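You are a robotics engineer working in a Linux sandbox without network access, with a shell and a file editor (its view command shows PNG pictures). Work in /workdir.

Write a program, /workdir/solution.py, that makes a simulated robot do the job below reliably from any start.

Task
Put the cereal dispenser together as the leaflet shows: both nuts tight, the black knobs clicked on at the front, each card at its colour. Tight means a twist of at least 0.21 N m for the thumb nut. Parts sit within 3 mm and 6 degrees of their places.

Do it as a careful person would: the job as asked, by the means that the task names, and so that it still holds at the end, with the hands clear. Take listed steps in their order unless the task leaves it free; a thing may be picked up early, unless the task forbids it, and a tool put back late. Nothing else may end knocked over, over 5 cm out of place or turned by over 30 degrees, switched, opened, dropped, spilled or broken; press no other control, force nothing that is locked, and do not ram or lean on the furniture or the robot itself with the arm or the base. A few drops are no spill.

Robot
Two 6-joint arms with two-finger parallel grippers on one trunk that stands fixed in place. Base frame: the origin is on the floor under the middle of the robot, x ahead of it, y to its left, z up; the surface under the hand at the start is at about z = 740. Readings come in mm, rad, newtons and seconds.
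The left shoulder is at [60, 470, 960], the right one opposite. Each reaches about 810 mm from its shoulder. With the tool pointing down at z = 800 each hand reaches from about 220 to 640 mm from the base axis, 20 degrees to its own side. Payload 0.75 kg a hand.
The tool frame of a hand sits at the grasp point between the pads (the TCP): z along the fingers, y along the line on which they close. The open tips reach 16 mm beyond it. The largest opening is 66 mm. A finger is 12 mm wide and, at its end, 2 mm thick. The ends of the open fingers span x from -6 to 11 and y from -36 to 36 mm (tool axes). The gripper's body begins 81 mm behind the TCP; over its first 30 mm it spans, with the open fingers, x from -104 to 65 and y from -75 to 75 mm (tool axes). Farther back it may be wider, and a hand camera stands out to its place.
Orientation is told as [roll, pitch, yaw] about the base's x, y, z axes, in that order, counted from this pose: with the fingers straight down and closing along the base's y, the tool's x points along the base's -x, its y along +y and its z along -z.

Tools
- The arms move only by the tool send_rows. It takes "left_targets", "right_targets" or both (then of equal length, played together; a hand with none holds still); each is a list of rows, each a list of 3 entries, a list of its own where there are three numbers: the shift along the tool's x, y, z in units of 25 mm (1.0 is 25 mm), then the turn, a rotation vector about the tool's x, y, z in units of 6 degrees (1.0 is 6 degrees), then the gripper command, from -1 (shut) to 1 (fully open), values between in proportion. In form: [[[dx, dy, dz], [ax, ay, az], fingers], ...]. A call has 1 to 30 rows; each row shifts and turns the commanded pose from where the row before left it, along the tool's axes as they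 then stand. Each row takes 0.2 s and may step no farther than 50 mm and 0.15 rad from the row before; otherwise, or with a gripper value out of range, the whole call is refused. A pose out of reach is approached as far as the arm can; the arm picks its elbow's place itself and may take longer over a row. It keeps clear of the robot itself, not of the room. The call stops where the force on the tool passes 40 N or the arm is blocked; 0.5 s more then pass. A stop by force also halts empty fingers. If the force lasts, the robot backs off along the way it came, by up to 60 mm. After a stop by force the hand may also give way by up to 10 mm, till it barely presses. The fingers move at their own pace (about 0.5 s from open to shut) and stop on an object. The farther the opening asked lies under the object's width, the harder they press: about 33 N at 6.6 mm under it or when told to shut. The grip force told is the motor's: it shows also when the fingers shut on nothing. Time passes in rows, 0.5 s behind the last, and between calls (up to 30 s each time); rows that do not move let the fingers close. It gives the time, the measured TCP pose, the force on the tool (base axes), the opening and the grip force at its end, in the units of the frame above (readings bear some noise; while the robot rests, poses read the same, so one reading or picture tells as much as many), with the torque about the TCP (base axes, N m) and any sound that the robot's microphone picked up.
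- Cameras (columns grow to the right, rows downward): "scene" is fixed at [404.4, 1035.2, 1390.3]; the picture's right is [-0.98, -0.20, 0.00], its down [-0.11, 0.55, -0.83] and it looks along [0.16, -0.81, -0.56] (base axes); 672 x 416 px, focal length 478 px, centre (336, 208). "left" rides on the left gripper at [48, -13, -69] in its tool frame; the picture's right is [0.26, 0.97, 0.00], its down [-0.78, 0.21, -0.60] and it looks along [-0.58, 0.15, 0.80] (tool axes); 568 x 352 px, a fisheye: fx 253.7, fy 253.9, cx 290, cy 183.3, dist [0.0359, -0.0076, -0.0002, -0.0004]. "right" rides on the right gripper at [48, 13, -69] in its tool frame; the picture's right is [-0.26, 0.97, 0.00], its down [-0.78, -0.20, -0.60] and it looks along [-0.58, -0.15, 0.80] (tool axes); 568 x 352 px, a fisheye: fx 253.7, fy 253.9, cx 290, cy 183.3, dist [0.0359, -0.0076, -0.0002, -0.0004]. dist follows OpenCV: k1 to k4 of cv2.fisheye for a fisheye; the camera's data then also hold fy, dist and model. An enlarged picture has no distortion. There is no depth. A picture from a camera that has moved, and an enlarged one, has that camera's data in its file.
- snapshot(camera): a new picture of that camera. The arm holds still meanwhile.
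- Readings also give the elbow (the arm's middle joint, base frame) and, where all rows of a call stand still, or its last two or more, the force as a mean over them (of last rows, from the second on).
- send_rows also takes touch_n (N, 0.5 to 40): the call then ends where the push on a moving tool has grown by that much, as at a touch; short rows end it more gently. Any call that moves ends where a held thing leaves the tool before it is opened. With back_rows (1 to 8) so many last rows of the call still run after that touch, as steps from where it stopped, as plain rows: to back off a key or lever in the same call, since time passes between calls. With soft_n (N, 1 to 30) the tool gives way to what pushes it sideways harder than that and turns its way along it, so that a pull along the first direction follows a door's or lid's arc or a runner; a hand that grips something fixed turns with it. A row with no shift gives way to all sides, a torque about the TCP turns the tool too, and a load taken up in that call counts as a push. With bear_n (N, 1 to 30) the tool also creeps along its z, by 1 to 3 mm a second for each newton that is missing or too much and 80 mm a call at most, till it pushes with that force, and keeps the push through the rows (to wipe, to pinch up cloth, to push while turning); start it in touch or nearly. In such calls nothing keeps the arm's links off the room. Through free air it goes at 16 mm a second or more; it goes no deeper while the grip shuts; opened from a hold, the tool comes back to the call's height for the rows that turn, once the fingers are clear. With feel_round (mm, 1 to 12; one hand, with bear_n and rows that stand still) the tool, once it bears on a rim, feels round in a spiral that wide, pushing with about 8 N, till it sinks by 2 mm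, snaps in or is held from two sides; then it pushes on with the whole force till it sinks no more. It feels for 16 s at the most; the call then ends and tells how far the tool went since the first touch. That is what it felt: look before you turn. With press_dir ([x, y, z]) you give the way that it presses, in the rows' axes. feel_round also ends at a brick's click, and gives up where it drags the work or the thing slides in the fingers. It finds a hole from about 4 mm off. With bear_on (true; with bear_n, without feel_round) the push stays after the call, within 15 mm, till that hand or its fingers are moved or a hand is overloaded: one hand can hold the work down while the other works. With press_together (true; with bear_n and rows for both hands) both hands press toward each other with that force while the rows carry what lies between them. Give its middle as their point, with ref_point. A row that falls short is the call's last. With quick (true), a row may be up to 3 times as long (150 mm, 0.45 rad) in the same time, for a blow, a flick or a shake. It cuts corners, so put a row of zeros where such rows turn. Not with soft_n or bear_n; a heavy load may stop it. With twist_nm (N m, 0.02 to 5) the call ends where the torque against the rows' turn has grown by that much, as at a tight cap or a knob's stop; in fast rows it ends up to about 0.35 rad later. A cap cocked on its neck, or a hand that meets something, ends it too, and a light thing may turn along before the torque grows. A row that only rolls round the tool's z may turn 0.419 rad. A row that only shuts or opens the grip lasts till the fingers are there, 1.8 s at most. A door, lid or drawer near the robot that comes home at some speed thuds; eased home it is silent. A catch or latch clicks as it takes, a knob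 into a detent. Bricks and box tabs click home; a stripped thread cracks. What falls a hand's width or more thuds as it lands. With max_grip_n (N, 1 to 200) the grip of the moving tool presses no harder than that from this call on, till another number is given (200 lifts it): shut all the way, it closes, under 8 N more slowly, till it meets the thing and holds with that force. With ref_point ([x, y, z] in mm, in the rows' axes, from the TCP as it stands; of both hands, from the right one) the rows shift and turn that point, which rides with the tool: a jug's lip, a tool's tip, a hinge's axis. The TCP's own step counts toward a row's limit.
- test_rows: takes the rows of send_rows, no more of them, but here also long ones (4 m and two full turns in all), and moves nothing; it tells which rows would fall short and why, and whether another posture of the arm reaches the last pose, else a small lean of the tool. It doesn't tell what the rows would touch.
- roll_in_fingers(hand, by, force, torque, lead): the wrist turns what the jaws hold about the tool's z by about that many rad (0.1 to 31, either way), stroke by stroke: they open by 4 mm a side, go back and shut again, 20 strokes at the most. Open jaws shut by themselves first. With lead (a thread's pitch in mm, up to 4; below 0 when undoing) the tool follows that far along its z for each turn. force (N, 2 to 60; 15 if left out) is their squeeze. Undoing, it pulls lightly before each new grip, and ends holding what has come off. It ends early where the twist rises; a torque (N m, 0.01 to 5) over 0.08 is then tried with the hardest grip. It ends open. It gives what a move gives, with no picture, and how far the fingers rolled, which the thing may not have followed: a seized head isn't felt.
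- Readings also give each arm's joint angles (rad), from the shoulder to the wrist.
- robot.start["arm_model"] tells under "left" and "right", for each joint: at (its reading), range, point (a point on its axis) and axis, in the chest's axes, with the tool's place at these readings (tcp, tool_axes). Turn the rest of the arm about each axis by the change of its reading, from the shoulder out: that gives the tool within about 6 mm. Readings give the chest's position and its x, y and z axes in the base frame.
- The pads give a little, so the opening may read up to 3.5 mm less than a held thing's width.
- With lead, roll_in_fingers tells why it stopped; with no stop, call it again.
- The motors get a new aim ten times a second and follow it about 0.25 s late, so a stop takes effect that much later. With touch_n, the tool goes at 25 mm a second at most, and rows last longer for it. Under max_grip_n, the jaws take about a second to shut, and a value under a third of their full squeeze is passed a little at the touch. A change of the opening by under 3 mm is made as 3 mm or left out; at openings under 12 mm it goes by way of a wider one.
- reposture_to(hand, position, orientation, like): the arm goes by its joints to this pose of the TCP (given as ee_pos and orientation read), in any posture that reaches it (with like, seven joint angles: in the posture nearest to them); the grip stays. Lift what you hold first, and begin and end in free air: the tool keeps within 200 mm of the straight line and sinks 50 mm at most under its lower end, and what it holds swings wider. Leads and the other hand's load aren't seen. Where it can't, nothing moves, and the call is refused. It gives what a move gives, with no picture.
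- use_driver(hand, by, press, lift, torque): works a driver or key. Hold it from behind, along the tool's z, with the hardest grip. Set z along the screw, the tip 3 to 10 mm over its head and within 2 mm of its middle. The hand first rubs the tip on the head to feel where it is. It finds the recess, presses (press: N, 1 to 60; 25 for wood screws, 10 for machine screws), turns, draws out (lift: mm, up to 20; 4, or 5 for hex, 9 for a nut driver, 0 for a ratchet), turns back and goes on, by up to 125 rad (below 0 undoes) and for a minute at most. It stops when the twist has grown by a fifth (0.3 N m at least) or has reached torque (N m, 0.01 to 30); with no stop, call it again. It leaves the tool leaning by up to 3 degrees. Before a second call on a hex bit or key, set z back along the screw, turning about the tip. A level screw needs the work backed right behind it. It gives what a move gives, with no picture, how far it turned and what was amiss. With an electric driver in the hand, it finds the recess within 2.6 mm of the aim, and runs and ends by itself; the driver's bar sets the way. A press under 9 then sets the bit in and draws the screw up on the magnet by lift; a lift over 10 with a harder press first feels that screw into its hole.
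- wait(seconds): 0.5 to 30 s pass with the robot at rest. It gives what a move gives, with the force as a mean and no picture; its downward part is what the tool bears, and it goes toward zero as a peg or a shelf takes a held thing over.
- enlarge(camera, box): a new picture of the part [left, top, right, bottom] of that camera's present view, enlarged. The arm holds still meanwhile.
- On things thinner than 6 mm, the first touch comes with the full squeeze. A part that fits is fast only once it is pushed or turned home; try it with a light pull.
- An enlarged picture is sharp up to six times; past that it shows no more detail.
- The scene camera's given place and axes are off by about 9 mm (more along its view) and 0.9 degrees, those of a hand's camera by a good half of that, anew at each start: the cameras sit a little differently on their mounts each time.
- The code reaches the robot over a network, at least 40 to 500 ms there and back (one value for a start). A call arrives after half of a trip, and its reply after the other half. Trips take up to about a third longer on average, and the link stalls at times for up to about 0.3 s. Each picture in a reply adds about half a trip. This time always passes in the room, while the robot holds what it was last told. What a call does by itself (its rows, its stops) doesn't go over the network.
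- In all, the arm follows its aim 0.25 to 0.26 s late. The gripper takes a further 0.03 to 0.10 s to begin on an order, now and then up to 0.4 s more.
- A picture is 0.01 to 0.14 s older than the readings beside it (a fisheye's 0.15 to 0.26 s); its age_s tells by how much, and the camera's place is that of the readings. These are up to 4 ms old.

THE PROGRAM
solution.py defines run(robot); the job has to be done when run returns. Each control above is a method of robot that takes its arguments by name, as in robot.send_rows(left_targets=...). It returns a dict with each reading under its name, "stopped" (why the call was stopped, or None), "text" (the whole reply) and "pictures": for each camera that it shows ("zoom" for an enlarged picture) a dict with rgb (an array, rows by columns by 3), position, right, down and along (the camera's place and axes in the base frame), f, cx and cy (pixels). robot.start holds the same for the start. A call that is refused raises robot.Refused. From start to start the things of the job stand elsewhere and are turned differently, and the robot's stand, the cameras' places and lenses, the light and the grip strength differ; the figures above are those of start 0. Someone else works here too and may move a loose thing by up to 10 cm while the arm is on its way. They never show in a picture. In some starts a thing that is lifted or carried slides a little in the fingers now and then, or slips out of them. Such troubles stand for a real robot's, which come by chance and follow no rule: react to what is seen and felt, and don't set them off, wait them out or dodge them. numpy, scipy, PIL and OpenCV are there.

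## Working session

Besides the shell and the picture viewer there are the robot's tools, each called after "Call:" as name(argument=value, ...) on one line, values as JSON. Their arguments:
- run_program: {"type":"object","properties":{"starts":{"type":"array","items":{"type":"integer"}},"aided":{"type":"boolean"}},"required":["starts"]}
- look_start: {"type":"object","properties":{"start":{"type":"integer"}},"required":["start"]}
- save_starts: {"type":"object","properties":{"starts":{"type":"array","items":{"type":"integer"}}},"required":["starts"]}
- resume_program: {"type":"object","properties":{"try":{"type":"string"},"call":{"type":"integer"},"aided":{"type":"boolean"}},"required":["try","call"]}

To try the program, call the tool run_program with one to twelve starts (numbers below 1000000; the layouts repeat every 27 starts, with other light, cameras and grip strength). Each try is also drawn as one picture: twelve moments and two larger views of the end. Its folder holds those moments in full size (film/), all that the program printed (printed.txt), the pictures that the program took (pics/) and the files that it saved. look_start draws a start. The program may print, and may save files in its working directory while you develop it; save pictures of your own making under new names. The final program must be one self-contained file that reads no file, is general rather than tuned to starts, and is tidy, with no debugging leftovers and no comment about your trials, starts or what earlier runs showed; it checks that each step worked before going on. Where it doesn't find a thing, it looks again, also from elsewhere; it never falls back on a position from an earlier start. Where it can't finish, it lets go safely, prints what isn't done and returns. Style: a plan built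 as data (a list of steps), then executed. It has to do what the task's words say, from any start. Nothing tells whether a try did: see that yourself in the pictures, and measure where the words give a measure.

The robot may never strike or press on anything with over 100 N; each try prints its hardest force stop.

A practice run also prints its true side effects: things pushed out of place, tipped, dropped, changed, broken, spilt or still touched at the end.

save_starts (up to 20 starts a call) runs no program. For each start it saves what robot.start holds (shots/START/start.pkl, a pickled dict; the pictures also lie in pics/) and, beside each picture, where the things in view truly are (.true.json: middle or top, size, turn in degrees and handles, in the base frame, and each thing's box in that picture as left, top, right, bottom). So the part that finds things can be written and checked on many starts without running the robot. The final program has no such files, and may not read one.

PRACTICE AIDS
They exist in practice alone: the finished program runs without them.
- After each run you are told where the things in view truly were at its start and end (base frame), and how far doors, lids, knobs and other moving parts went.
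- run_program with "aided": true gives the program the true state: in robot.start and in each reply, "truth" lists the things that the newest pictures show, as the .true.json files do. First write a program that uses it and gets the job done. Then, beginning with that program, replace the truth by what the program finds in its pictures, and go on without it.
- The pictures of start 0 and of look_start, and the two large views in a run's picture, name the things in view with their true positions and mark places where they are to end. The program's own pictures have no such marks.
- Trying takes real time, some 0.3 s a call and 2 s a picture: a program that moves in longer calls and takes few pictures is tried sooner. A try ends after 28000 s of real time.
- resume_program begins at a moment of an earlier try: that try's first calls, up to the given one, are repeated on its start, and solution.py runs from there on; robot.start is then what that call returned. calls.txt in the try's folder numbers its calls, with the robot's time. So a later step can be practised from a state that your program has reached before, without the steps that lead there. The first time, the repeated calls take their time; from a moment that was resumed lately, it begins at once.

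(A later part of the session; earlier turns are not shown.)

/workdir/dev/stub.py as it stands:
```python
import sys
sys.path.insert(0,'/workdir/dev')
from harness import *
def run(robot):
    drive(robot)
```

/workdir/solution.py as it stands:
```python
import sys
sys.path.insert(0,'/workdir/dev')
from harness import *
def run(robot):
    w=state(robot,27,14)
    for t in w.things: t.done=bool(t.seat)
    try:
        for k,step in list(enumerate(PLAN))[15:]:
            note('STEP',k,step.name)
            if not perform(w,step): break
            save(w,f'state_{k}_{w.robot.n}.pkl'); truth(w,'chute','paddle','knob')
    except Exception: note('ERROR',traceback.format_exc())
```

```bash
cd /workdir; cp dev/stub.py solution.py; cat dev/harness.py; cat src/n_steps.py
```

```text
from lib import *
import lib,io,traceback
class Counter:
    def __init__(s,robot,n0=0): s._r=robot; s.start=robot.start; s.Refused=robot.Refused; s.n=n0; s.t=0; s.truth=None
    def __getattr__(s,k):
        f=getattr(s._r,k)
        def g(**kw):
            r=f(**kw); s.n+=1; s.t=r.get('time',s.t)
            if r.get('truth'): s.truth=r['truth']
            if r.get('stopped') or k=='roll_in_fingers' or 'ound' in r['text'].split('\n')[0]: note('CALL',k,r.get('stopped'),'|',' '.join(l for l in r['text'].split('\n') if not l.startswith(('left_','right_','chest','time')))[:300])
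            if r.get('heard'): note('SOUND',k,repr(r['heard']))
            return r
        return g
KINDS={k:v for k,v in vars(lib).items() if isinstance(v,Kind)}
class P(pickle.Pickler):
    def persistent_id(s,o):
        if isinstance(o,Counter): return 'robot'
        if isinstance(o,Kind): return next((k for k,v in KINDS.items() if v is o),None)
def save(w,name):
    P(open(name,'wb')).dump((w,w.robot.start))
def restore(name,robot):
    class U(pickle.Unpickler):
        def persistent_load(s,i): return robot if i=='robot' else KINDS[i]
    w,start=U(open(name,'rb')).load(); robot.start=start
    return w
def begin(robot,resume=None,n0=0):
    c=Counter(robot,n0); lib.DEV['robot']=c; lib.DEV['log']=open('log.txt','w',buffering=1)
    if resume: return restore(resume,c)
    c.start={k:v for k,v in robot.start.items()}
    return World(c)
import re
def brief(w): return ' '.join(f'{t.kind.name[:3]}{np.r_[t.T[:3,3]-[0,0,740],yaw_of(t.T)/DEG].round().astype(int).tolist()}'.replace(' ','') for t in w.things)
def drive(robot,upto=None,frm=None,after=None):
    """frm=(run, index of the last step done)"""
    start=re.search(r'start(\d+)',os.getcwd()).group(1); first=0
    if frm:
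        f=glob.glob(f'/workdir/runs/{frm[0]:03d}_start{start}*/state_{frm[1]}_*.pkl')[0]; first=frm[1]+1
        w=begin(robot,f,int(f.rsplit('_',1)[1][:-4]))
    else: w=begin(robot)
    try:
        for k,step in list(enumerate(lib.PLAN))[first:upto]:
            note('STEP',k,step.name)
            if not perform(w,step): note('FAILED',k,step.name); break
            save(w,f'state_{k}_{w.robot.n}.pkl')
            if k<2: note(brief(w))
        else:
            if after: after(w)
    except Exception: note('ERROR',traceback.format_exc())
    note('END',brief(w))
    return w
def _case(w,things,views):
    for v in views:
        a=v.camera.parent
        if a and v.fisheye:
            d=apart(v.told,a.reading@w.mounts[a.side])
            if d[0]>.4: note('CREEP',a.side,round(d[0],2),round(d[1]*57,2),v.picture.get('age_s'))
    if not os.path.exists('/workdir/dev/KEEP'): return
    V=[(dict(v.picture,rgb=cv2.imencode('.jpg',v.rgb,[cv2.IMWRITE_JPEG_QUALITY,98,cv2.IMWRITE_JPEG_SAMPLING_FACTOR,cv2.IMWRITE_JPEG_SAMPLING_FACTOR_444])[1]),v.camera.parent) for v in views]
    P(open(f'case_{w.robot.n:04d}.pkl','wb')).dump((w,things,V))
lib.DEV['case']=_case
def case(f):
    class U(pickle.Unpickler):
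        def persistent_load(s,i): return None if i=='robot' else KINDS[i]
    w,things,V=U(open(f,'rb')).load()
    return w,things,[w.view(dict(p,rgb=cv2.imdecode(p['rgb'],1)),a) for p,a in V]
_send=Arm.send
def _logged(s,rows,**o):
    q0=s.q; aim=s.aim; r=_send(s,rows,**o)
    pickle.dump(dict(n=s.robot.n,side=s.side,rows=len(rows),q0=q0,q=s.q,aim=aim,goal=s.goal,way=s.way.copy(),edges=s.edges.copy(),force=s.force,torque=s.reply[s.side+'_torque'],held=s.held and s.held.kind.name,by=[f.name for f in traceback.extract_stack()[-6:-1]],stopped=r,o=o),open('moves.pkl','ab'))
    return r
Arm.send=_logged
def moves(d):
    f=open(f'/workdir/runs/{d}/moves.pkl','rb'); out=[]
    while True:
        try: out.append(pickle.load(f))
        except EOFError: return out
F=np.array([1,1,1,57,57,57])
def retry(w,fn):
    out=[]
    assert perform(w,Step('x',lambda w:out.append(fn())))
    return out[0]
def state(robot,run,k):
    start=re.search(r'start(\d+)',os.getcwd()).group(1)
    f=glob.glob(f'/workdir/runs/{run:03d}_start{start}*/state_{k}_*.pkl')[0]
    return begin(robot,f,int(f.rsplit('_',1)[1][:-4]))
def truth(w,*names): note('truth',*[(t['name'],t['centre'],t['yaw'],t['tilt'],t['foot_top_z']) for t in w.robot.truth or [] if any(n in t['name'] for n in names)])
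# ------------------------------------------------------------------------------------------------
# The steps, and the plan.
# ------------------------------------------------------------------------------------------------

LEFT, RIGHT, MIDDLE = -1, 1, 0


def seated(w, kind, side):
    """The part of this kind that is in its place on this side of the stand."""
    stand = w.of(STAND)[0]
    return stand if kind is STAND else next(
        (thing for thing in w.of(kind) if thing.done and (kind.count == 1 or apply(inv(stand.T), thing.middle)[0] * side > 0)), None)


def seat_for(w, kind, side):
    """Where a part belongs. It is told in the axes of the stand, from the part that it sits on."""
    on, where, depth, play = {
        PAN: (STAND, (0, AXIS, 6.8), 7, 1.0),
        CARD: (STAND, (side * STATION, SLOT, 8), 12, 0.5),
        BRIDGE: (STAND, (0, AXIS, POST_TOP), STUD_TOP - POST_TOP, 0.6),
        NUT: (STAND, (side * POST, AXIS, BRIDGE_TOP + THREAD), STUD_TOP - BRIDGE_TOP - THREAD, 0.1),
        CHUTE: (BRIDGE, (side * STATION, 0, CHUTE_FOOT - POST_TOP), 24, 0.5),
        WHEEL: (CHUTE, (0, -PADDLES, 35), 49, 1.5),
        KNOB: (CHUTE, (0, -PADDLES - SHAFT / 2 + SOCKET, 55), SOCKET, 0.5),
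        HOPPER: (CHUTE, (0, 0, 76), 8, 0.5),
        LID: (HOPPER, (0, 0, 98 - 7.7), 7.7, 1.5),
    }[kind]
    base = seated(w, on, side)
    turn = round(yaw_of(inv(base.T) @ w.of(STAND)[0].T) / (math.pi / 2)) * math.pi / 2
    return Seat(base, pose(R=rz(turn)) @ pose(where, rx(math.pi / 2 * (kind is KNOB))), depth, play)


def next_part(w, kind):
    """The part of this kind to fit next, and its seat: in the order and on the sides that are easiest on the whole."""
    parts = sorted((thing for thing in w.of(kind) if not thing.done), key=lambda thing: thing.parent is None)
    seats = [seat_for(w, kind, side) for side in ((LEFT, RIGHT) if kind.count > 1 else (MIDDLE,)) if not seated(w, kind, side)]
    if len(parts) == 1:
        return parts[0], seats[0]
    ways = {thing: holds(w, thing)[:120] for thing in parts}

    def effort(thing, seat):
        direct = [way[0] for way in seating_ways(w, thing, ways[thing], seat)]
        return min(direct + [9 + norm(thing.middle - seat.T[:3, 3]) / 500])

    def in_all(order, places):
        with supposing(order[0], places[0].T):
            second = effort(order[1], places[1])
        return effort(order[0], places[0]) + second

    orders = [parts] if parts[0].parent else [parts, parts[::-1]]
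    order, places = min(itertools.product(orders, [seats, seats[::-1]]), key=lambda choice: in_all(*choice))
    return order[0], places[0]


def fit_part(w, kind):
    (click_on if kind is KNOB else insert)(w, *fetch(w, *next_part(w, kind)))


def tighten_nut(w, side):
    print(f"A thumb nut is tight with {tighten(w, seated(w, NUT, side)):.2f} N m.")


def shades(w, things, points):
    """The colours at these points of each thing, on a scale that brightness shifts evenly."""
    middle = np.mean([apply(thing.T, spot).mean(0) for thing, spot in zip(things, points)], 0)
    views = [zoom(w, None, middle, 110)]
    for arm in sorted(w.arms, key=lambda arm: norm(arm.shoulder - middle)):
        if not arm.held and watch(w, arm, middle):
            views = observe(w, list(dict.fromkeys(things)), middle, 100, [arm, None])[1]
            break
    for view in filter(None, views):
        colours = [w.recall(view).colour(apply(thing.T, spot), thing.body, w.bodies([thing])) for thing, spot in zip(things, points)]
        if all(colour is not None for colour in colours):
            note("colours", things[0].kind.name, view_name(w, view), *colours)  #dbg
            return np.log(np.array(colours) + 22)
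    raise Trouble(f"the colours on the {things[0].kind.name} were not seen")


def match_cards(w):
    """Learn on which side of the stand each card belongs, from its colour and those of the labels."""
    across = np.linspace(-25, 25, 13)
    face = np.array(list(itertools.product(across, (-2.1, 2.1), (26, 30, 34, 38))))
    label = np.array(list(itertools.product(across, (-65.3,), (7.5, 9, 11, 13, 14.5))))
    cards = shades(w, w.of(CARD), [face, face])
    labels = shades(w, w.of(STAND) * 2, [label + (side * STATION, 0, 0) for side in (LEFT, RIGHT)])
    differences = [pair[0] - pair[1] - 0.7 * (pair[0] - pair[1]).mean() for pair in (cards, labels)]
    note("card differences", *differences)  #dbg
    w.cards = dict(zip((LEFT, RIGHT), w.of(CARD)[::1 if differences[0] @ differences[1] > 0 else -1]))


def fit_card(w, side):
    insert(w, *fetch(w, w.cards[side], seat_for(w, CARD, side)))


def clear_hands(w):
    for arm in sorted(w.arms, key=lambda arm: -arm.T[2, 3]):
        travel(w, arm, parked(arm))


def look_over(w):
    """With the hands away, see that the parts which show are still in their places."""
    clear_hands(w)
    stand = w.of(STAND)[0]
    parts = [thing for thing in w.riding(stand) if thing.kind in (BRIDGE, LID)]
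    w.loosen(stand, ON_TABLE[0], 0.4 * ON_TABLE[1])
    for thing in parts:
        w.loosen(thing, 1.0, 1.0)
    cameras = [None] + [arm for arm in w.arms if watch(w, arm, stand.middle + 120 * UP)]
    matches = observe(w, [stand, *parts], stand.middle + 90 * UP, 190, cameras)[0][1:]
    note("last look", np.round(matches, 2), *[(offset(t, t.seat) * [1, 1, 1, 57, 57, 57]).round(1) for t in parts])  #dbg
    clear_hands(w)
    for thing, match in zip(parts, matches):
        if match < SEEN or not is_seated(thing.seat, offset(thing, thing.seat)):
            raise Trouble(f"the {thing.kind.name} was not seen in its place")


def recover(w):
    """Get the hands out of whatever went wrong, and find again what has slipped out of them."""
    for arm in w.arms:
        arm.rest()
        thing = arm.held
        if thing and holding(arm, thing.grip):
            continue
        arm.held = None
        if arm.opening < 1:
            arm.grip(min(WIDE, arm.width + 16))
        if thing:
            w.rest(thing, thing.T, 3, 3).missing = True
    for thing in w.things:
        if thing.missing:
            find_again(w, thing, thing.middle)


@dataclass
class Step:
    name: str
    action: object
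    details: tuple = ()


def both(name, action):
    return [Step(f"{word} {name}", action, (side,)) for word, side in (("left", LEFT), ("right", RIGHT))]


def two(name, kind):
    return [Step(f"{word} {name}", fit_part, (kind,)) for word in ("first", "second")]


PLAN = [
    Step("finding the parts", survey),
    Step("stand within reach", bring_stand),
    Step("crumb pan in its recess", fit_part, (PAN,)),
    Step("telling the cards' colours", match_cards),
    *both("card in its slot", fit_card),
    Step("bridge on the posts", fit_part, (BRIDGE,)),
    *two("thumb nut on its stud", NUT),
    *both("thumb nut tight", tighten_nut),
    *two("chute in the bridge", CHUTE),
    *two("wheel in its chute", WHEEL),
    *two("knob clicked on", KNOB),
    *two("hopper on its chute", HOPPER),
    *two("lid on its hopper", LID),
    Step("last look, with the hands clear", look_over),
]


def perform(w, step):
    """Do a step, trying again after trouble. Tells whether it is done."""
    for attempt in range(6):
        try:
            if attempt:
                recover(w)
            step.action(w, *step.details)
            return True
        except (Trouble, w.robot.Refused) as trouble:
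            print(f"{step.name}: {trouble}")
            note("TROUBLE", step.name, trouble)  #dbg
    return False


def give_up(w):
    """Stand what the hands hold on the table, and take them away."""
    for arm in w.arms:
        with contextlib.suppress(Trouble, w.robot.Refused):
            way = arm.held and way_aside(w, arm.held, holds(w, arm.held))
            if way:
                set_down(w, arm, way[3])
    with contextlib.suppress(Trouble, w.robot.Refused):
        clear_hands(w)


def run(robot):
    w = World(robot)
    for k, step in enumerate(PLAN):
        if not perform(w, step):
            give_up(w)
            print("Not done: " + "; ".join(step.name for step in PLAN[k:]))
            return
    print("The cereal dispenser is put together.")
```

Call:
run_program(starts=[13,17,18,20,21,23])

```text
start 13: the program ran to its end; ended at 1780 s after 1148 calls; force stops 0; side effects: none; picture: runs/031_start13/film.png
truly, at the start (base frame, mm): cereal stand middle [647.0, -92.0, 806.0], turned -7.0 degrees; crumb pan middle [320.0, 6.0, 749.0], turned -91.0 degrees; bridge board middle [412.0, -100.0, 746.0], turned -90.0 degrees; cereal chute middle [335.0, 265.0, 782.0], turned -82.0 degrees; paddle wheel middle [390.0, 153.0, 760.0], turned -90.0 degrees; cereal hopper middle [598.0, 180.0, 789.0], turned -99.0 degrees; hopper lid middle [577.0, 331.0, 756.0], turned -124.0 degrees; cereal chute middle [505.0, -283.0, 782.0], turned 64.0 degrees; paddle wheel middle [342.0, -294.0, 760.0], turned -87.0 degrees; cereal hopper middle [691.0, -284.0, 789.0], turned -122.0 degrees; hopper lid middle [673.0, -423.0, 756.0], turned -96.0 degrees; name card middle [475.0, -487.0, 766.0], turned -75.0 degrees; name card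 middle [521.0, -475.0, 766.0], turned -75.0 degrees; thumb nut middle [304.0, 183.0, 747.0], turned 100.0 degrees; wheel knob middle [431.0, 236.0, 751.0], turned 63.0 degrees; thumb nut middle [350.0, -218.0, 747.0], turned -94.0 degrees
truly, at the end (base frame, mm): cereal stand middle [424.0, 1.0, 806.0], turned -89.0 degrees; crumb pan middle [445.0, 0.0, 756.0], turned -89.0 degrees; bridge board middle [443.0, 1.0, 851.0], turned -89.0 degrees; cereal chute middle [443.0, 58.0, 875.0], turned -89.0 degrees; paddle wheel middle [434.0, 58.0, 888.0], turned -89.0 degrees; cereal hopper middle [443.0, 57.0, 958.0], turned -89.0 degrees; hopper lid middle [443.0, 57.0, 1016.0], turned -179.0 degrees; cereal chute middle [445.0, -58.0, 875.0], turned 91.0 degrees; paddle wheel middle [437.0, -58.0, 888.0], turned -89.0 degrees; cereal hopper middle [445.0, -58.0, 958.0], turned -89.0 degrees; hopper lid middle [446.0, -59.0, 1016.0], turned -89.0 degrees; name card middle [369.0, 58.0, 769.0], turned -89.0 degrees; name card middle [371.0, -58.0, 769.0], turned -90.0 degrees; thumb nut middle [442.0, 126.0, 864.0], turned 130.0 degrees; wheel knob middle [399.0, -59.0, 888.0], turned -89.0 degrees; thumb nut middle [446.0, -124.0, 864.0], turned -65.0 degrees
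A thumb nut is tight with 0.32 N m.
A thumb nut is tight with 0.32 N m.
first chute in the bridge: the chute has been moved

start 17: the program ran to its end; ended at 1482 s after 1033 calls; force stops 0; side effects: none; picture: runs/031_start17/film.png
truly, at the start (base frame, mm): cereal stand middle [485.0, 80.0, 806.0], turned -90.0 degrees; crumb pan middle [273.0, 80.0, 749.0], turned -90.0 degrees; bridge board middle [366.0, 61.0, 746.0], turned -93.0 degrees; cereal chute middle [423.0, 342.0, 782.0], turned 174.0 degrees; paddle wheel middle [297.0, 314.0, 760.0], turned -104.0 degrees; cereal hopper middle [579.0, 314.0, 789.0], turned 177.0 degrees; hopper lid middle [483.0, 517.0, 756.0], turned 31.0 degrees; cereal chute middle [569.0, -122.0, 782.0], turned -139.0 degrees; paddle wheel middle [374.0, -139.0, 760.0], turned -89.0 degrees; cereal hopper middle [645.0, 84.0, 789.0], turned 140.0 degrees; hopper lid middle [648.0, -342.0, 756.0], turned 89.0 degrees; name card middle [323.0, -327.0, 766.0], turned -58.0 degrees; name card middle [363.0, -302.0, 766.0], turned -58.0 degrees; thumb nut middle [266.0, 231.0, 747.0], turned -107.0 degrees; wheel knob middle [425.0, 265.0, 751.0], turned 143.0 degrees; thumb nut middle [259.0, -93.0, 747.0], turned 98.0 degrees
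truly, at the end (base frame, mm): cereal stand middle [428.0, 13.0, 806.0], turned -92.0 degrees; crumb pan middle [449.0, 12.0, 756.0], turned -92.0 degrees; bridge board middle [449.0, 12.0, 851.0], turned -92.0 degrees; cereal chute middle [451.0, 70.0, 875.0], turned -92.0 degrees; paddle wheel middle [443.0, 70.0, 888.0], turned -92.0 degrees; cereal hopper middle [451.0, 70.0, 958.0], turned 178.0 degrees; hopper lid middle [451.0, 70.0, 1016.0], turned -92.0 degrees; cereal chute middle [447.0, -47.0, 875.0], turned -92.0 degrees; paddle wheel middle [438.0, -47.0, 888.0], turned -92.0 degrees; cereal hopper middle [448.0, -46.0, 958.0], turned 178.0 degrees; hopper lid middle [448.0, -46.0, 1016.0], turned 88.0 degrees; name card middle [376.0, 73.0, 769.0], turned -92.0 degrees; name card middle [372.0, -44.0, 769.0], turned -92.0 degrees; thumb nut middle [452.0, 137.0, 864.0], turned -114.0 degrees; wheel knob middle [401.0, -46.0, 888.0], turned 88.0 degrees; thumb nut middle [444.0, -113.0, 864.0], turned 53.0 degrees
A thumb nut is tight with 0.30 N m.
A thumb nut is tight with 0.41 N m.

start 18: the program ran to its end; ended at 1744 s after 1271 calls; force stops 1, the hardest at 48 N; side effects: none; picture: runs/031_start18/film.png
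truly, at the start (base frame, mm): cereal stand middle [589.0, -166.0, 806.0], turned 155.0 degrees; crumb pan middle [275.0, -112.0, 749.0], turned -85.0 degrees; bridge board middle [365.0, -111.0, 746.0], turned -92.0 degrees; cereal chute middle [435.0, 88.0, 782.0], turned -116.0 degrees; paddle wheel middle [332.0, 88.0, 760.0], turned -108.0 degrees; cereal hopper middle [561.0, 34.0, 789.0], turned 173.0 degrees; hopper lid middle [522.0, 291.0, 756.0], turned 63.0 degrees; cereal chute middle [353.0, -588.0, 782.0], turned 24.0 degrees; paddle wheel middle [363.0, -299.0, 760.0], turned -87.0 degrees; cereal hopper middle [559.0, -377.0, 789.0], turned 79.0 degrees; hopper lid middle [614.0, -552.0, 756.0], turned 105.0 degrees; name card middle [267.0, -431.0, 766.0], turned -74.0 degrees; name card middle [313.0, -418.0, 766.0], turned -74.0 degrees; thumb nut middle [250.0, 32.0, 747.0], turned -87.0 degrees; wheel knob middle [362.0, 201.0, 751.0], turned -116.0 degrees; thumb nut middle [274.0, -278.0, 747.0], turned -122.0 degrees
truly, at the end (base frame, mm): cereal stand middle [420.0, -3.0, 806.0], turned -94.0 degrees; crumb pan middle [439.0, -5.0, 756.0], turned -94.0 degrees; bridge board middle [440.0, -4.0, 851.0], turned 86.0 degrees; cereal chute middle [444.0, 53.0, 875.0], turned -94.0 degrees; paddle wheel middle [436.0, 53.0, 888.0], turned -94.0 degrees; cereal hopper middle [444.0, 53.0, 958.0], turned 176.0 degrees; hopper lid middle [445.0, 54.0, 1016.0], turned 86.0 degrees; cereal chute middle [436.0, -62.0, 875.0], turned 86.0 degrees; paddle wheel middle [428.0, -62.0, 888.0], turned -94.0 degrees; cereal hopper middle [437.0, -62.0, 958.0], turned 86.0 degrees; hopper lid middle [436.0, -62.0, 1016.0], turned 176.0 degrees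; name card middle [370.0, 59.0, 769.0], turned -94.0 degrees; name card middle [362.0, -58.0, 769.0], turned -94.0 degrees; thumb nut middle [448.0, 120.0, 864.0], turned -83.0 degrees; wheel knob middle [390.0, -59.0, 888.0], turned 87.0 degrees; thumb nut middle [431.0, -130.0, 864.0], turned -129.0 degrees
left card in its slot: the right arm stopped: stopped in row 6 (right hand): the force on the tool passed its limit at 48 N (the readings are from after the stop); the commanded pose is now the measured one
A thumb nut is tight with 0.33 N m.
A thumb nut is tight with 0.32 N m.

start 20: the program ran to its end; ended at 1364 s after 959 calls; force stops 5, the hardest at 46 N; side effects: cd wheel0 is still touched; cd chute0 is still touched; picture: runs/031_start20/film.png
truly, at the start (base frame, mm): cereal stand middle [649.0, -175.0, 806.0], turned -37.0 degrees; crumb pan middle [321.0, -195.0, 749.0], turned -86.0 degrees; bridge board middle [426.0, -196.0, 746.0], turned -92.0 degrees; cereal chute middle [515.0, 294.0, 782.0], turned -172.0 degrees; paddle wheel middle [395.0, 28.0, 760.0], turned -62.0 degrees; cereal hopper middle [616.0, 65.0, 789.0], turned -95.0 degrees; hopper lid middle [388.0, 219.0, 756.0], turned 12.0 degrees; cereal chute middle [575.0, -407.0, 782.0], turned 79.0 degrees; paddle wheel middle [340.0, -411.0, 760.0], turned -97.0 degrees; cereal hopper middle [724.0, -433.0, 789.0], turned -106.0 degrees; hopper lid middle [649.0, -598.0, 756.0], turned 93.0 degrees; name card middle [453.0, -545.0, 766.0], turned -77.0 degrees; name card middle [500.0, -534.0, 766.0], turned -77.0 degrees; thumb nut middle [298.0, 42.0, 747.0], turned -175.0 degrees; wheel knob middle [400.0, 107.0, 751.0], turned -104.0 degrees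; thumb nut middle [292.0, -345.0, 747.0], turned -162.0 degrees
truly, at the end (base frame, mm): cereal stand middle [426.0, -5.0, 806.0], turned -88.0 degrees; crumb pan middle [448.0, -3.0, 756.0], turned -88.0 degrees; bridge board middle [447.0, -3.0, 851.0], turned -88.0 degrees; cereal chute middle [580.0, 374.0, 805.0], turned -106.0 degrees; paddle wheel middle [570.0, 376.0, 818.0], turned -107.0 degrees; cereal hopper middle [616.0, 65.0, 789.0], turned -95.0 degrees; hopper lid middle [322.0, 266.0, 756.0], turned -1.0 degrees; cereal chute middle [450.0, -62.0, 875.0], turned 92.0 degrees; paddle wheel middle [440.0, -62.0, 888.0], turned -88.0 degrees; cereal hopper middle [724.0, -433.0, 789.0], turned -106.0 degrees; hopper lid middle [649.0, -598.0, 756.0], turned 93.0 degrees; name card middle [370.0, 50.0, 769.0], turned -88.0 degrees; name card middle [375.0, -65.0, 769.0], turned -88.0 degrees; thumb nut middle [441.0, 121.0, 864.0], turned -157.0 degrees; wheel knob middle [607.0, 367.0, 751.0], turned -61.0 degrees; thumb nut middle [451.0, -129.0, 864.0], turned -170.0 degrees
A thumb nut is tight with 0.36 N m.
A thumb nut is tight with 0.36 N m.
first knob clicked on: the knob has been moved
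first knob clicked on: the left arm stopped: stopped in row 6 (left hand): the force on the tool passed its limit at 42 N (the readings are from after the stop); the commanded pose is now the measured one
first knob clicked on: the left arm stopped: stopped in row 9 (left hand): the force on the tool passed its limit at 46 N (the readings are from after the stop); the commanded pose is now the measured one
first knob clicked on: the left arm stopped: stopped in row 9 (left hand): the force on the tool passed its limit at 44 N (the readings are from after the stop); the commanded pose is now the measured one
first knob clicked on: the left arm stopped: stopped in row 10 (left hand): the force on the tool passed its limit at 43 N (the readings are from after the stop); the commanded pose is now the measured one
first knob clicked on: the left arm stopped: stopped in row 10 (left hand): the force on the tool passed its limit at 43 N (the readings are from after the stop); the commanded pose is now the measured one

start 21: the program ran to its end; ended at 661 s after 422 calls; force stops 1, the hardest at 47 N; side effects: cd card0 is still touched; picture: runs/031_start21/film.png
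truly, at the start (base frame, mm): cereal stand middle [613.0, -130.0, 806.0], turned 9.0 degrees; crumb pan middle [269.0, -135.0, 749.0], turned -81.0 degrees; bridge board middle [379.0, -114.0, 746.0], turned -97.0 degrees; cereal chute middle [432.0, 96.0, 782.0], turned -86.0 degrees; paddle wheel middle [322.0, 148.0, 760.0], turned -85.0 degrees; cereal hopper middle [539.0, 108.0, 789.0], turned 4.0 degrees; hopper lid middle [402.0, 301.0, 756.0], turned 41.0 degrees; cereal chute middle [584.0, -274.0, 782.0], turned -117.0 degrees; paddle wheel middle [402.0, -338.0, 760.0], turned -71.0 degrees; cereal hopper middle [572.0, -412.0, 789.0], turned 88.0 degrees; hopper lid middle [467.0, -547.0, 756.0], turned 71.0 degrees; name card middle [264.0, -458.0, 766.0], turned -72.0 degrees; name card middle [310.0, -443.0, 766.0], turned -72.0 degrees; thumb nut middle [287.0, 9.0, 747.0], turned -122.0 degrees; wheel knob middle [451.0, 169.0, 751.0], turned -91.0 degrees; thumb nut middle [254.0, -332.0, 747.0], turned -66.0 degrees
truly, at the end (base frame, mm): cereal stand middle [420.0, 14.0, 806.0], turned -90.0 degrees; crumb pan middle [440.0, 13.0, 756.0], turned -90.0 degrees; bridge board middle [378.0, 414.0, 746.0], turned -179.0 degrees; cereal chute middle [552.0, 260.0, 782.0], turned -89.0 degrees; paddle wheel middle [253.0, 90.0, 760.0], turned -179.0 degrees; cereal hopper middle [290.0, 275.0, 789.0], turned -59.0 degrees; hopper lid middle [402.0, 301.0, 756.0], turned 41.0 degrees; cereal chute middle [584.0, -274.0, 782.0], turned -117.0 degrees; paddle wheel middle [402.0, -338.0, 760.0], turned -71.0 degrees; cereal hopper middle [572.0, -412.0, 789.0], turned 88.0 degrees; hopper lid middle [467.0, -547.0, 756.0], turned 71.0 degrees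; name card middle [563.0, -122.0, 793.0], turned -84.0 degrees; name card middle [319.0, -457.0, 766.0], turned -77.0 degrees; thumb nut middle [287.0, 9.0, 747.0], turned -122.0 degrees; wheel knob middle [572.0, 356.0, 751.0], turned -96.0 degrees; thumb nut middle [215.0, -380.0, 747.0], turned -100.0 degrees
left card in its slot: the fingers missed the card
left card in its slot: the fingers missed the card
left card in its slot: a pose is out of reach
left card in its slot: a pose is out of reach
left card in its slot: a pose is out of reach
left card in its slot: a pose is out of reach

start 23: the program ran to its end; ended at 2034 s after 1243 calls; force stops 2, the hardest at 40 N; side effects: none; picture: runs/031_start23/film.png
truly, at the start (base frame, mm): cereal stand middle [579.0, -24.0, 806.0], turned 26.0 degrees; crumb pan middle [288.0, -17.0, 749.0], turned 90.0 degrees; bridge board middle [361.0, -20.0, 746.0], turned -90.0 degrees; cereal chute middle [510.0, 144.0, 782.0], turned 178.0 degrees; paddle wheel middle [404.0, 180.0, 760.0], turned -116.0 degrees; cereal hopper middle [327.0, 319.0, 789.0], turned -71.0 degrees; hopper lid middle [577.0, 353.0, 756.0], turned -16.0 degrees; cereal chute middle [347.0, -313.0, 782.0], turned 73.0 degrees; paddle wheel middle [311.0, -225.0, 760.0], turned -84.0 degrees; cereal hopper middle [602.0, -250.0, 789.0], turned -98.0 degrees; hopper lid middle [684.0, -396.0, 756.0], turned 52.0 degrees; name card middle [401.0, -405.0, 766.0], turned -92.0 degrees; name card middle [449.0, -407.0, 766.0], turned -92.0 degrees; thumb nut middle [247.0, 133.0, 747.0], turned -111.0 degrees; wheel knob middle [457.0, 327.0, 751.0], turned -102.0 degrees; thumb nut middle [276.0, -155.0, 747.0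], turned -98.0 degrees
truly, at the end (base frame, mm): cereal stand middle [428.0, 3.0, 806.0], turned -90.0 degrees; crumb pan middle [449.0, 3.0, 756.0], turned 89.0 degrees; bridge board middle [449.0, 4.0, 851.0], turned 90.0 degrees; cereal chute middle [449.0, 62.0, 875.0], turned -90.0 degrees; paddle wheel middle [440.0, 62.0, 888.0], turned -90.0 degrees; cereal hopper middle [449.0, 62.0, 958.0], turned -90.0 degrees; hopper lid middle [449.0, 62.0, 1016.0], turned -90.0 degrees; cereal chute middle [449.0, -54.0, 875.0], turned 91.0 degrees; paddle wheel middle [439.0, -54.0, 888.0], turned -88.0 degrees; cereal hopper middle [449.0, -54.0, 958.0], turned 1.0 degrees; hopper lid middle [450.0, -53.0, 1016.0], turned 91.0 degrees; name card middle [375.0, 62.0, 769.0], turned -90.0 degrees; name card middle [374.0, -55.0, 769.0], turned -90.0 degrees; thumb nut middle [449.0, 128.0, 864.0], turned -83.0 degrees; wheel knob middle [402.0, -55.0, 888.0], turned 92.0 degrees; thumb nut middle [448.0, -122.0, 864.0], turned -77.0 degrees
stand within reach: the left arm stopped: stopped in row 6 (left hand): the held thing left the tool; the commanded pose is now the measured one
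A thumb nut is tight with 0.38 N m.
A thumb nut is tight with 0.33 N m.
```

```bash
cd /workdir; cat src/e_arm.py src/f_world.py
```

```text
# ------------------------------------------------------------------------------------------------
# One arm: its kinematics with calibrated errors, its hand's shape, and moves that allow for friction.
# ------------------------------------------------------------------------------------------------

DOWN = np.diag([-1.0, 1.0, -1.0])
UPPER_ARM, FOREARM, WRIST = np.array([59.55, 0.0, 300.0]), 300.0, 199.7
LOWEST = np.array([-2.0, -1.6, 0.5, -2.95, 0.22, -2.95])
HIGHEST = np.array([2.0, 1.205, 2.95, 2.95, 2.13, 2.95])
WIDE = 66.0
# Standard deviations of an arm's errors: the joints' zeros, the shoulder's pose, the tool's pose, and
# what the joints stray beyond that from one posture to the next.
STRAY = np.array([0.7, 1.0, 1.0, 2.0, 2.0, 2.0]) * 1e-3
SCATTER = np.array([0.9, 0.0, 4.5, 1.5, 2.5, 1.5]) * 1e-3     # of the joints about their aims
ARM_DOUBT = np.r_[np.array([1, 1, 1, 3.5, 3.5, 3.5]) * DEG, [2.0] * 3, [0.3 * DEG] * 3,
                  [1.0] * 3, [0.25 * DEG] * 3, STRAY]


def aimed(yaw, tilt=0.0):
    """The tool's axes: fingers down, then leaning by tilt in the direction yaw, camera trailing."""
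    return rz(yaw) @ ry(-tilt) @ DOWN


def finger_point(side, width, x, z, out=0.0):
    return np.array([x, side * (width / 2 + 0.3 + 0.0962 * (16 - z) + out), z])


def finger_edges(width):
    """The straight edges of both fingers that the hand's camera sees, in the tool's frame."""
    s = Shape(clear=True)
    for k in (-1, 1):
        at = functools.partial(finger_point, k, width)
        s.line(at(7.5, 16, 1.4), at(18.3, -39.6, 20.5))
        s.line(at(7.5, 16), at(18.3, -39.6))
        s.sides([at(7.5, 16), at(-2.5, 16), at(1.15, -2), at(1.15, -2)],
                [at(-2.5, 16), at(-27.3, -53.6), at(-17.1, -53.6), at(9.8, -45.6)])
    return s


@functools.lru_cache(None)
def jaws_shape(width):
    """The solids of the fingers, in the tool's frame."""
    s = Shape()
    for k in (-1, 1):
        tip, waist, root = (16, -2.5, 7.5, 1.6), (-40, -22.5, 18.4, 21), (-81, -30, 24, 22)
        for rings in ((tip, waist), (waist, (-50, -26, 27, 22), root)):
            s.solid([finger_point(k, width, x, z, out) for z, *xs, thick in rings for x in xs for out in (0, thick)])
    return s


@functools.lru_cache(None)
def palm_shape(sign):
    """The solids of the hand's body and its cameras, in the tool's frame."""
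    s = Shape()
    s.block(-25, 25, -78, 78, -112, -81)
    s.block(-32, 32, -32, 32, -225, -112)
    s.block(-104, -30, -24, 24, -150, -81)
    s.block(34, 66, 13 * sign - 17, 13 * sign + 17, -125, -64)
    return s


def link_shapes():
    column, upper, fore = Shape(), Shape(), Shape()
    column.block(-75, 75, -75, 75, -130, 45)
    upper.block(-35, 35, -55, 55, 0, 330)
    upper.block(-35, 95, -55, 55, 265, 335)
    fore.block(-32, 32, -50, 50, -30, 200)
    fore.block(-30, 30, -42, 42, 200, 325)
    return column, upper, fore


LINKS = link_shapes()


class Frame:
    """A pose that is given in its parent's frame, and that pictures correct."""
    size = 6

    def __init__(self):
        self.parent, self.local = None, np.eye(4)

    @property
    def T(self):
        return self.local if self.parent is None else self.parent.T @ self.local

    def slopes(self, pivot):
        return carry(self.T, pivot)

    def nudge(self, by):
        self.local = self.local @ motion(by, np.zeros(3))


class Arm(Frame):
    size = len(ARM_DOUBT)
    snaps = 0       # how many have been heard in its moves

    def __init__(self, robot, side):
        super().__init__()
        self.robot, self.side = robot, side
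        self.sign = 1 if side == "right" else -1
        self.shoulder = np.array([60.0, -470.0 * self.sign, 960.0])
        self.errors = np.zeros(self.size)
        self.nudge(0.0)
        self.camera, self.held, self.lost = Frame(), None, False
        self.read(robot.start)
        self.opening, self.looked_from = min(WIDE, self.width), self.q
        self.command, self.aim, self.goal = self.reading, self.q, self.q
        self.way, self.edges = np.zeros(6), np.zeros((2, 6))

    @property
    def T(self):
        return self.tool(self.q)

    def nudge(self, by):
        self.errors = self.errors + by
        self.zeros = self.errors[:6] + self.errors[18:]
        self.base, self.tip = motion(self.errors[6:12], self.shoulder), motion(self.errors[12:18], np.zeros(3))

    def read(self, reply):
        roll, pitch, yaw = reply[f"{self.side}_orientation"]
        self.reading = pose(reply[f"{self.side}_ee_pos"], rz(yaw) @ ry(pitch) @ rx(roll) @ DOWN)
        coarse = np.delete(np.array(reply[f"{self.side}_joint angles"], float), 2)
        T, points, axes = self.links(coarse)
        J = np.cross(axes, T[:3, 3] - np.array(points))
        self.q = coarse + J @ np.linalg.solve(J.T @ J + 170 ** 2 * np.eye(3), (self.reading - T)[:3, 3])
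        self.width = reply[f"{self.side}_gripper_width"]
        self.squeeze = reply[f"{self.side}_grasp_force"]
        self.force = np.array(reply[f"{self.side}_ft_force"])
        self.torque = np.array(reply[f"{self.side}_torque"])
        self.snaps += any(sound in str(reply.get("heard")) for sound in ("snap", "click"))
        self.reply = reply  #dbg
        return reply

    def lose_aim(self):
        """After a stop, the robot goes on from about where the tool is."""
        self.way, self.edges, self.lost = np.zeros(6), np.zeros((2, 6)), True
        self.aim, self.goal, self.command = self.q, self.q, self.reading

    def links(self, q):
        """The frames at the shoulder, elbow, wrist and tool, and the six axes, without errors."""
        turn = rz(self.sign * q[0])
        elbow = self.shoulder + turn @ ry(q[1]) @ UPPER_ARM
        fore = turn @ ry(q[1] + q[2])
        wrist = elbow + fore[:, 2] * FOREARM
        rolled = fore @ rz(self.sign * q[3])
        R = rolled @ ry(q[4]) @ rz(self.sign * q[5])
        axes = [self.sign * UP, turn[:, 1], turn[:, 1], self.sign * fore[:, 2], rolled[:, 1], self.sign * R[:, 2]]
        return pose(wrist + R[:, 2] * WRIST, R), [self.shoulder, self.shoulder, elbow, wrist, wrist, wrist], axes

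    def tool(self, q):
        """Where the tool truly is at these joint readings."""
        return self.base @ self.links(q + self.zeros)[0] @ self.tip

    def bodies(self, q, width):
        """The solids of the jaws, the palm and the links, as (shape, pose)."""
        q = q + self.zeros
        T, points, _ = self.links(q)
        turn = rz(self.sign * q[0])
        poses = pose(points[0], turn), pose(points[0], turn @ ry(q[1])), pose(points[2], turn @ ry(q[1] + q[2]))
        T = self.base @ T @ self.tip
        return [(jaws_shape(2 * round(width / 2)), T), (palm_shape(self.sign), T), *zip(LINKS, poses)]

    def slopes(self, pivot):
        """How the tool moves about the pivot with each of the errors; the first six are the joints."""
        T, points, axes = self.links(self.q + self.zeros)
        joints = np.vstack([np.cross(axes, pivot - np.array(points)).T, np.array(axes).T])
        return np.hstack([joints, carry(pose(self.shoulder), pivot), carry(T, pivot), joints])

    def solve(self, T):
        """The joint readings at which the tool truly is at T, or None."""
        T = inv(self.base) @ T @ inv(self.tip)
        x, y, z = T[:3, 3] - T[:3, 2] * WRIST - self.shoulder
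        upper, crook = norm(UPPER_ARM), math.atan2(UPPER_ARM[0], UPPER_ARM[2])
        c = (x * x + y * y + z * z - upper ** 2 - FOREARM ** 2) / (2 * upper * FOREARM)
        if abs(c) >= 1:
            return None
        bend, turn = math.acos(c), math.atan2(y, x)
        lean = math.atan2(math.hypot(x, y), z) - math.atan2(FOREARM * math.sin(bend), upper + FOREARM * c)
        M = (rz(turn) @ ry(lean + bend)).T @ T[:3, :3]
        q = np.array([self.sign * turn, lean - crook, bend + crook, self.sign * math.atan2(M[1, 2], M[0, 2]),
                      math.acos(min(1, max(-1, M[2, 2]))), self.sign * math.atan2(M[2, 1], -M[2, 0])])
        q -= self.zeros
        return q if np.all(q >= LOWEST) and np.all(q <= HIGHEST) else None

    def line(self, q, T, step=12.0):
        """Joint readings along the straight line from the tool's pose at q to T, or None."""
        start = self.tool(q)
        length, turn = apart(start, T)
        count = max(1, math.ceil(max(length, 120 * turn) / step))
        path = [q] + [self.solve(blend(start, T, k / count)) for k in range(1, count + 1)]
        if any(p is None for p in path) or np.abs(np.diff(path, axis=0)).max() > 0.6:
            return None
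        return path[1:]

    def lead(self, q, way):
        """How far each joint's command has to lead it while it moves that way."""
        out = norm((self.links(q)[1][3] - self.shoulder)[:2])
        band = np.array([0.003, 0.004 + 3.4e-5 * out, 0.009, 0.004, 0.005, 0.003])
        learnt = np.where(way > 0, self.edges[1], np.where(way < 0, self.edges[0], self.edges.mean(0)))
        return np.array([0, -5.3e-5 * out, -0.004, 0, 0, 0]) + way * band + learnt

    def rows(self, aims, opening):
        """Rows that take the commanded pose through these joint aims."""
        rows = []
        for aim in aims:
            start, end = self.command, self.links(aim)[0]
            length, turn = apart(start, end)
            count = max(1, math.ceil(max(length / 49, turn / 0.148)))
            for k in range(1, count + 1):
                T = blend(start, end, k / count)
                D = inv(self.command) @ T
                rows.append([list(D[:3, 3] / 25), list(rotvec(D[:3, :3]) / (6 * DEG)), opening / 33 - 1])
                self.command = T
        self.aim, self.opening = aims[-1], opening
        return rows

    def send(self, rows, **options):
        for first in range(0, len(rows), 30):
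            reply = self.read(self.robot.send_rows(**{f"{self.side}_targets": rows[first:first + 30]}, **options))
            if reply["stopped"]:
                self.lose_aim()
                return reply["stopped"]
        return None

    def paced(self, path, speed):
        """The path in rows of 0.2 s at this speed (mm/s), with a gentle start and end."""
        fine = np.vstack([np.linspace(a, b, 2 + int(np.abs(b - a).max() / 0.05))[1:] for a, b in zip(path, path[1:])])
        fine = np.vstack([path[:1], fine])
        poses = [self.links(q)[0] for q in fine]
        steps = [max(length, 330 * turn) + 1e-9 for length, turn in map(apart, poses, poses[1:])]
        along = np.r_[0, np.cumsum(np.maximum(steps, 220 * np.abs(np.diff(fine, axis=0)).max(1)))]
        marks, left, step = [], along[-1], min(3.0, speed / 5)
        while left > 0:
            marks.append(left)
            left -= min(step, max(12.0, left / 2))
            step = min(2.2 * step, speed / 5)
        return [np.array([np.interp(m, along, joint) for joint in fine.T]) for m in marks[::-1]]

    def follow(self, path, speed=220.0, opening=None, learn=True, start=None, **options):
        """Move through these joint readings. Tells why the robot stopped short, or None."""
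        start = last = self.q if start is None else start
        self.goal, aims = path[-1], []
        for q in self.paced(np.array([start, *path]), speed):
            moves = np.abs(q - last) > 0.0009
            self.way = np.where(moves, np.sign(q - last), self.way)
            last = np.where(moves, q, last)
            aims.append(q + self.lead(q, self.way))
        stopped = self.send(self.rows(aims + aims[-1:] * 2, self.opening if opening is None else opening), **options)
        if learn and not stopped:
            miss = np.clip(path[-1] - self.q, -0.02, 0.02)
            far = np.abs(self.q - start).max() > 0.12
            for row, way in enumerate((-1, 1)):
                self.edges[row] += miss * np.where(self.way == way, 0.5, 0.45 if far else 0.2)
        return stopped

    def settle(self, T, tolerance=1.0, point=(0, 0, 16), tries=5):
        """Correct the last move till the point (tool axes) is where it would be with the tool at T."""
        q = self.solve(T)
        for left in range(tries, -1, -1):
            now = self.T
            miss = apply(now, point) - apply(T, point)
            miss = max(norm(miss[:2]), abs(miss[2]) / 2.5, 60 * apart(now, T)[1])
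            if miss < tolerance or not left or q is None or self.follow([q], 60):
                return miss

    def jog(self, steps, learn=True):
        """Turn some joints by these steps in one row, while friction holds the others."""
        self.goal, self.way = self.q + steps, np.sign(steps)
        stopped = self.send(self.rows([self.goal + self.lead(self.goal, self.way)] * 3, self.opening))
        if learn and not stopped:
            self.edges += np.clip(self.goal - self.q, -0.01, 0.01) * np.where(self.way == [[1], [-1]], 0.15, 0.35)
        return stopped

    def lower(self, by, learn=False):
        """Lower the hand by its shoulder joint alone, which keeps it on a known arc."""
        return self.jog(np.eye(6)[1] * by / norm((self.T[:3, 3] - self.shoulder)[:2]), learn)

    def poise(self, T, point, radius, tolerance=0.45, tries=6):
        """Trim the joints till lowering by a few mm would take the point (tool axes) to where it is at T."""
        weights = np.array([1, 1, 1, 30, 30, radius])
        choices = [np.array(c) for c in itertools.product((0, 1), (1,), *[(0, 1)] * 4)]
        for left in range(tries, -1, -1):
            pivot = apply(self.T, point)
            J, miss = weights[:, None] * self.slopes(pivot)[:, :6], weights * twist_of(T @ inv(self.T), pivot)
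            options = [np.linalg.lstsq(J * c, miss, rcond=1e-9)[0] * c for c in choices]
            misses = norm(options @ J.T - miss, axis=1)
            steps = options[np.argmin(np.hypot(misses, 0.4 * norm(choices * SCATTER * norm(J[:2], axis=0), axis=1)))]
            steps = options[0] if misses[0] < tolerance or not left else steps
            height = -steps[1] * J[2, 1]
            steps[1] = 0 if 2 < height < 8 else (height - 4.5) / -J[2, 1]
            note("poise", round(misses[0], 2), round(height, 1), (1000 * steps).round(), level=2)  #dbg
            if not left or not steps.any() or self.jog(steps):
                return misses[0]

    def roll(self, by, step, **options):
        """Turn the tool about its own z, in rows of at most this step."""
        count = math.ceil(abs(by) / step + 1e-6)
        self.command, self.aim = self.command @ pose(R=rz(by)), self.aim + [0, 0, 0, 0, 0, self.sign * by]
        return self.send([[[0, 0, 0], [0, 0, by / count / (6 * DEG)], self.opening / 33 - 1]] * count, **options)

    def grip(self, opening, **options):
        self.send(self.rows([self.aim], opening), **options)
        return self.width

    def rest(self, seconds=0.5):
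        return self.read(self.robot.wait(seconds=seconds))

    def restate(self):
        """Tell the robot anew where the hand, free in the air, is to be, so that the command is known."""
        self.lose_aim()
        self.aim = self.q + self.lead(self.q, self.way)
        self.command = self.links(self.aim)[0]
        angles = list(Rotation.from_matrix(self.command[:3, :3] @ DOWN).as_euler("xyz"))
        self.read(self.robot.reposture_to(hand=self.side, position=list(self.command[:3, 3]), orientation=angles,
                                          like=list(np.insert(self.q, 2, 0.0))))
        self.lost = False
# ------------------------------------------------------------------------------------------------
# What the program believes: one Kalman filter over the arms' errors, the cameras and the things.
# ------------------------------------------------------------------------------------------------

ON_TABLE = np.array([1.0, 1.0, 0.0]), np.array([0.0, 0.0, 1.0])     # how a resting thing can shift and turn


class Thing(Frame):
    seat = grip = None      # where it has been put, and how it is or was held
    missing = done = False
    turned = 0.0            # how far a nut has been screwed on

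    def __init__(self, kind):
        super().__init__()
        self.kind = kind

    @property
    def body(self):
        return self.kind.shape, self.T

    @property
    def middle(self):
        return apply(self.T, self.kind.shape.middle)

    @property
    def footprint(self):
        return self.kind.footprint(self.T)


def doubts(shift, turn):
    return np.r_[np.broadcast_to(shift, 3), np.broadcast_to(turn, 3) * DEG]


class World:
    def __init__(self, robot):
        self.robot = robot
        self.arms = self.left, self.right = Arm(robot, "left"), Arm(robot, "right")
        self.scene = Frame()
        self.mounts = {arm.side: inv(arm.reading) @ View(robot.start["pictures"][arm.side]).told for arm in self.arms}
        self.reset()

    def reset(self):
        """Know nothing but what the robot tells."""
        self.frames, self.P = [], np.zeros((0, 0))
        self.things, self.table = [], None
        self.gauged = dict.fromkeys(self.mounts, False)
        self.put(self.scene, None, View(self.robot.start["pictures"]["scene"]).told, (9, 9, 16), 0.9)
        for arm in self.arms:
            arm.nudge(-arm.errors)
            self.admit(arm, ARM_DOUBT)
            self.put(arm.camera, arm, arm.T @ self.mounts[arm.side], (4.5, 4.5, 9), 0.45)

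    def block(self, frame):
        first = sum(f.size for f in self.frames[:self.frames.index(frame)])
        return slice(first, first + frame.size)

    def admit(self, frame, sigmas):
        """Give the frame these standard deviations, unrelated to all else."""
        if frame not in self.frames:
            self.frames.append(frame)
            self.P = np.pad(self.P, (0, frame.size))
        at = self.block(frame)
        self.P[at], self.P[:, at] = 0, 0
        self.P[at, at] = np.diag(np.square(sigmas))

    def put(self, frame, parent, T, shift, turn):
        """Believe the frame to be at T and to ride with the parent, within mm and degrees in its own axes."""
        frame.parent, frame.local = parent, T if parent is None else inv(parent.T) @ T
        self.admit(frame, doubts(shift, turn))

    def rest(self, thing, T, shift, turn):
        """Believe the thing to stand on the table at T."""
        self.put(thing, None, on_table(T[0, 3], T[1, 3], yaw_of(T)), shift * ON_TABLE[0] + [0, 0, 0.2],
                 turn * ON_TABLE[1] + [0.05, 0.05, 0])
        thing.seat = None
        if thing not in self.things:
            self.things.append(thing)
        return thing

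    def loosen(self, frame, shift, turn, about=None):
        """Allow that the frame has moved by about so many mm and degrees, in its own axes or in these."""
        at = self.block(frame)
        self.P[at, at] += spread(np.eye(4) if about is None else inv(frame.T) @ about, shift, turn, np.zeros(3))

    def stray(self, arm):
        """The more an arm has moved since the last picture, the less is known of how it strays."""
        moved = np.abs(arm.q - arm.looked_from).max()
        if moved > 0.002:
            kept = 0.85 * math.exp(-moved / 0.5)
            at = slice(self.block(arm).stop - 6, self.block(arm).stop)
            self.P[at] *= kept
            self.P[:, at] *= kept
            self.P[at, at] += np.diag((1 - kept ** 2) * STRAY ** 2)
            arm.nudge(np.r_[np.zeros(18), (kept - 1) * arm.errors[18:]])
            arm.looked_from = arm.q

    def slopes(self, frame, pivot):
        H = np.zeros((6, len(self.P)))
        while frame is not None:
            if frame in self.frames:
                H[:, self.block(frame)] = frame.slopes(pivot)
            frame = frame.parent
        return H

    def doubt(self, frame, other, pivot):
        """The covariance of the frame's pose as seen from the other, and its slopes."""
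        H = self.slopes(frame, pivot) - self.slopes(other, pivot)
        return H @ self.P @ H.T, H

    def learn(self, H, found, floor):
        """Take in a fit, trusting it no more than to the floor's standard deviations."""
        S = H @ self.P @ H.T + np.diag(floor ** 2)
        gain = self.P @ H.T @ np.linalg.inv(np.eye(6) + found.info @ S)
        change = gain @ found.twist
        self.P -= gain @ found.info @ H @ self.P
        self.P = (self.P + self.P.T) / 2
        for frame in self.frames:
            frame.nudge(change[self.block(frame)])

    def of(self, kind):
        return [thing for thing in self.things if thing.kind is kind]

    def riding(self, thing):
        """The things that sit on this one, directly or not."""
        return [t for child in self.things if child.parent is thing for t in (child, *self.riding(child))]

    def other(self, arm):
        return self.left if arm is self.right else self.right

    def nearer(self, point):
        return min(self.arms, key=lambda arm: norm(arm.shoulder - point))

    def bodies(self, but=()):
        return [thing.body for thing in self.things if thing not in but]

    def view(self, picture, arm=None):
        """A view of the picture that was just taken by this arm's camera, or by the scene camera."""
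        for each in self.arms:
            self.stray(each)
        view = View(picture, arm.camera if arm else self.scene)
        if arm:
            view.q, view.stray = arm.q, arm.errors[18:]
        for each in self.arms:
            bodies = each.bodies(each.q, each.width)
            view.blinds += [(shape, inv(view.T) @ T) for shape, T in (bodies[:1] if each is arm else bodies)]
        return view

    def recall(self, view):
        """Bring a view's pose up to date, also if its arm has moved on since."""
        arm = view.camera.parent
        view.T = view.camera.T if arm is None else arm.tool(view.q + view.stray - arm.errors[18:]) @ view.camera.local
        return view

    @contextlib.contextmanager
    def back_at(self, view):
        """Within this, the view's arm counts as being where it took the picture."""
        arm = view.camera.parent or self.left
        now, arm.q = arm.q, arm.q if view.q is None else view.q
        self.stray(arm)
        view.stray = arm.errors[18:]
        yield self.recall(view)
        view.stray, arm.q = arm.errors[18:], now

    def sight(self, view, things, least=0.3, floor=0.15, **effort):
        """Fit the things, which move as one, to the view, and learn from it if their edges match."""
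        with self.back_at(view):
            pivot = np.mean([thing.middle for thing in things], 0)
            cov, H = self.doubt(things[0], view.camera, pivot)
            floors = floor * np.r_[[1.0] * 3, [1 / things[0].kind.shape.radius] * 3]
            found = fit([view], [thing.body for thing in things], pivot, 1.5 * cov + np.diag(4 * floors ** 2),
                        self.bodies(things), **effort)
            if found.match >= least and found.count >= 20:
                self.learn(H, found, floors)
        return found

    def anchor(self, view, thing, T):
        """Take in that the view, as it is posed now, shows the thing at about T, far from where it was expected."""
        seen, before = inv(view.T) @ T, self.P
        for _ in range(4):
            with self.back_at(view):
                self.P, pivot = before.copy(), thing.middle
                info = np.diag(doubts(1.5, 0.8) ** -2)
                twist = twist_of(view.T @ seen @ inv(thing.T), pivot)
                self.learn(self.doubt(thing, view.camera, pivot)[1], Fit(None, info, info @ twist, 1, 0), np.zeros(6))
```

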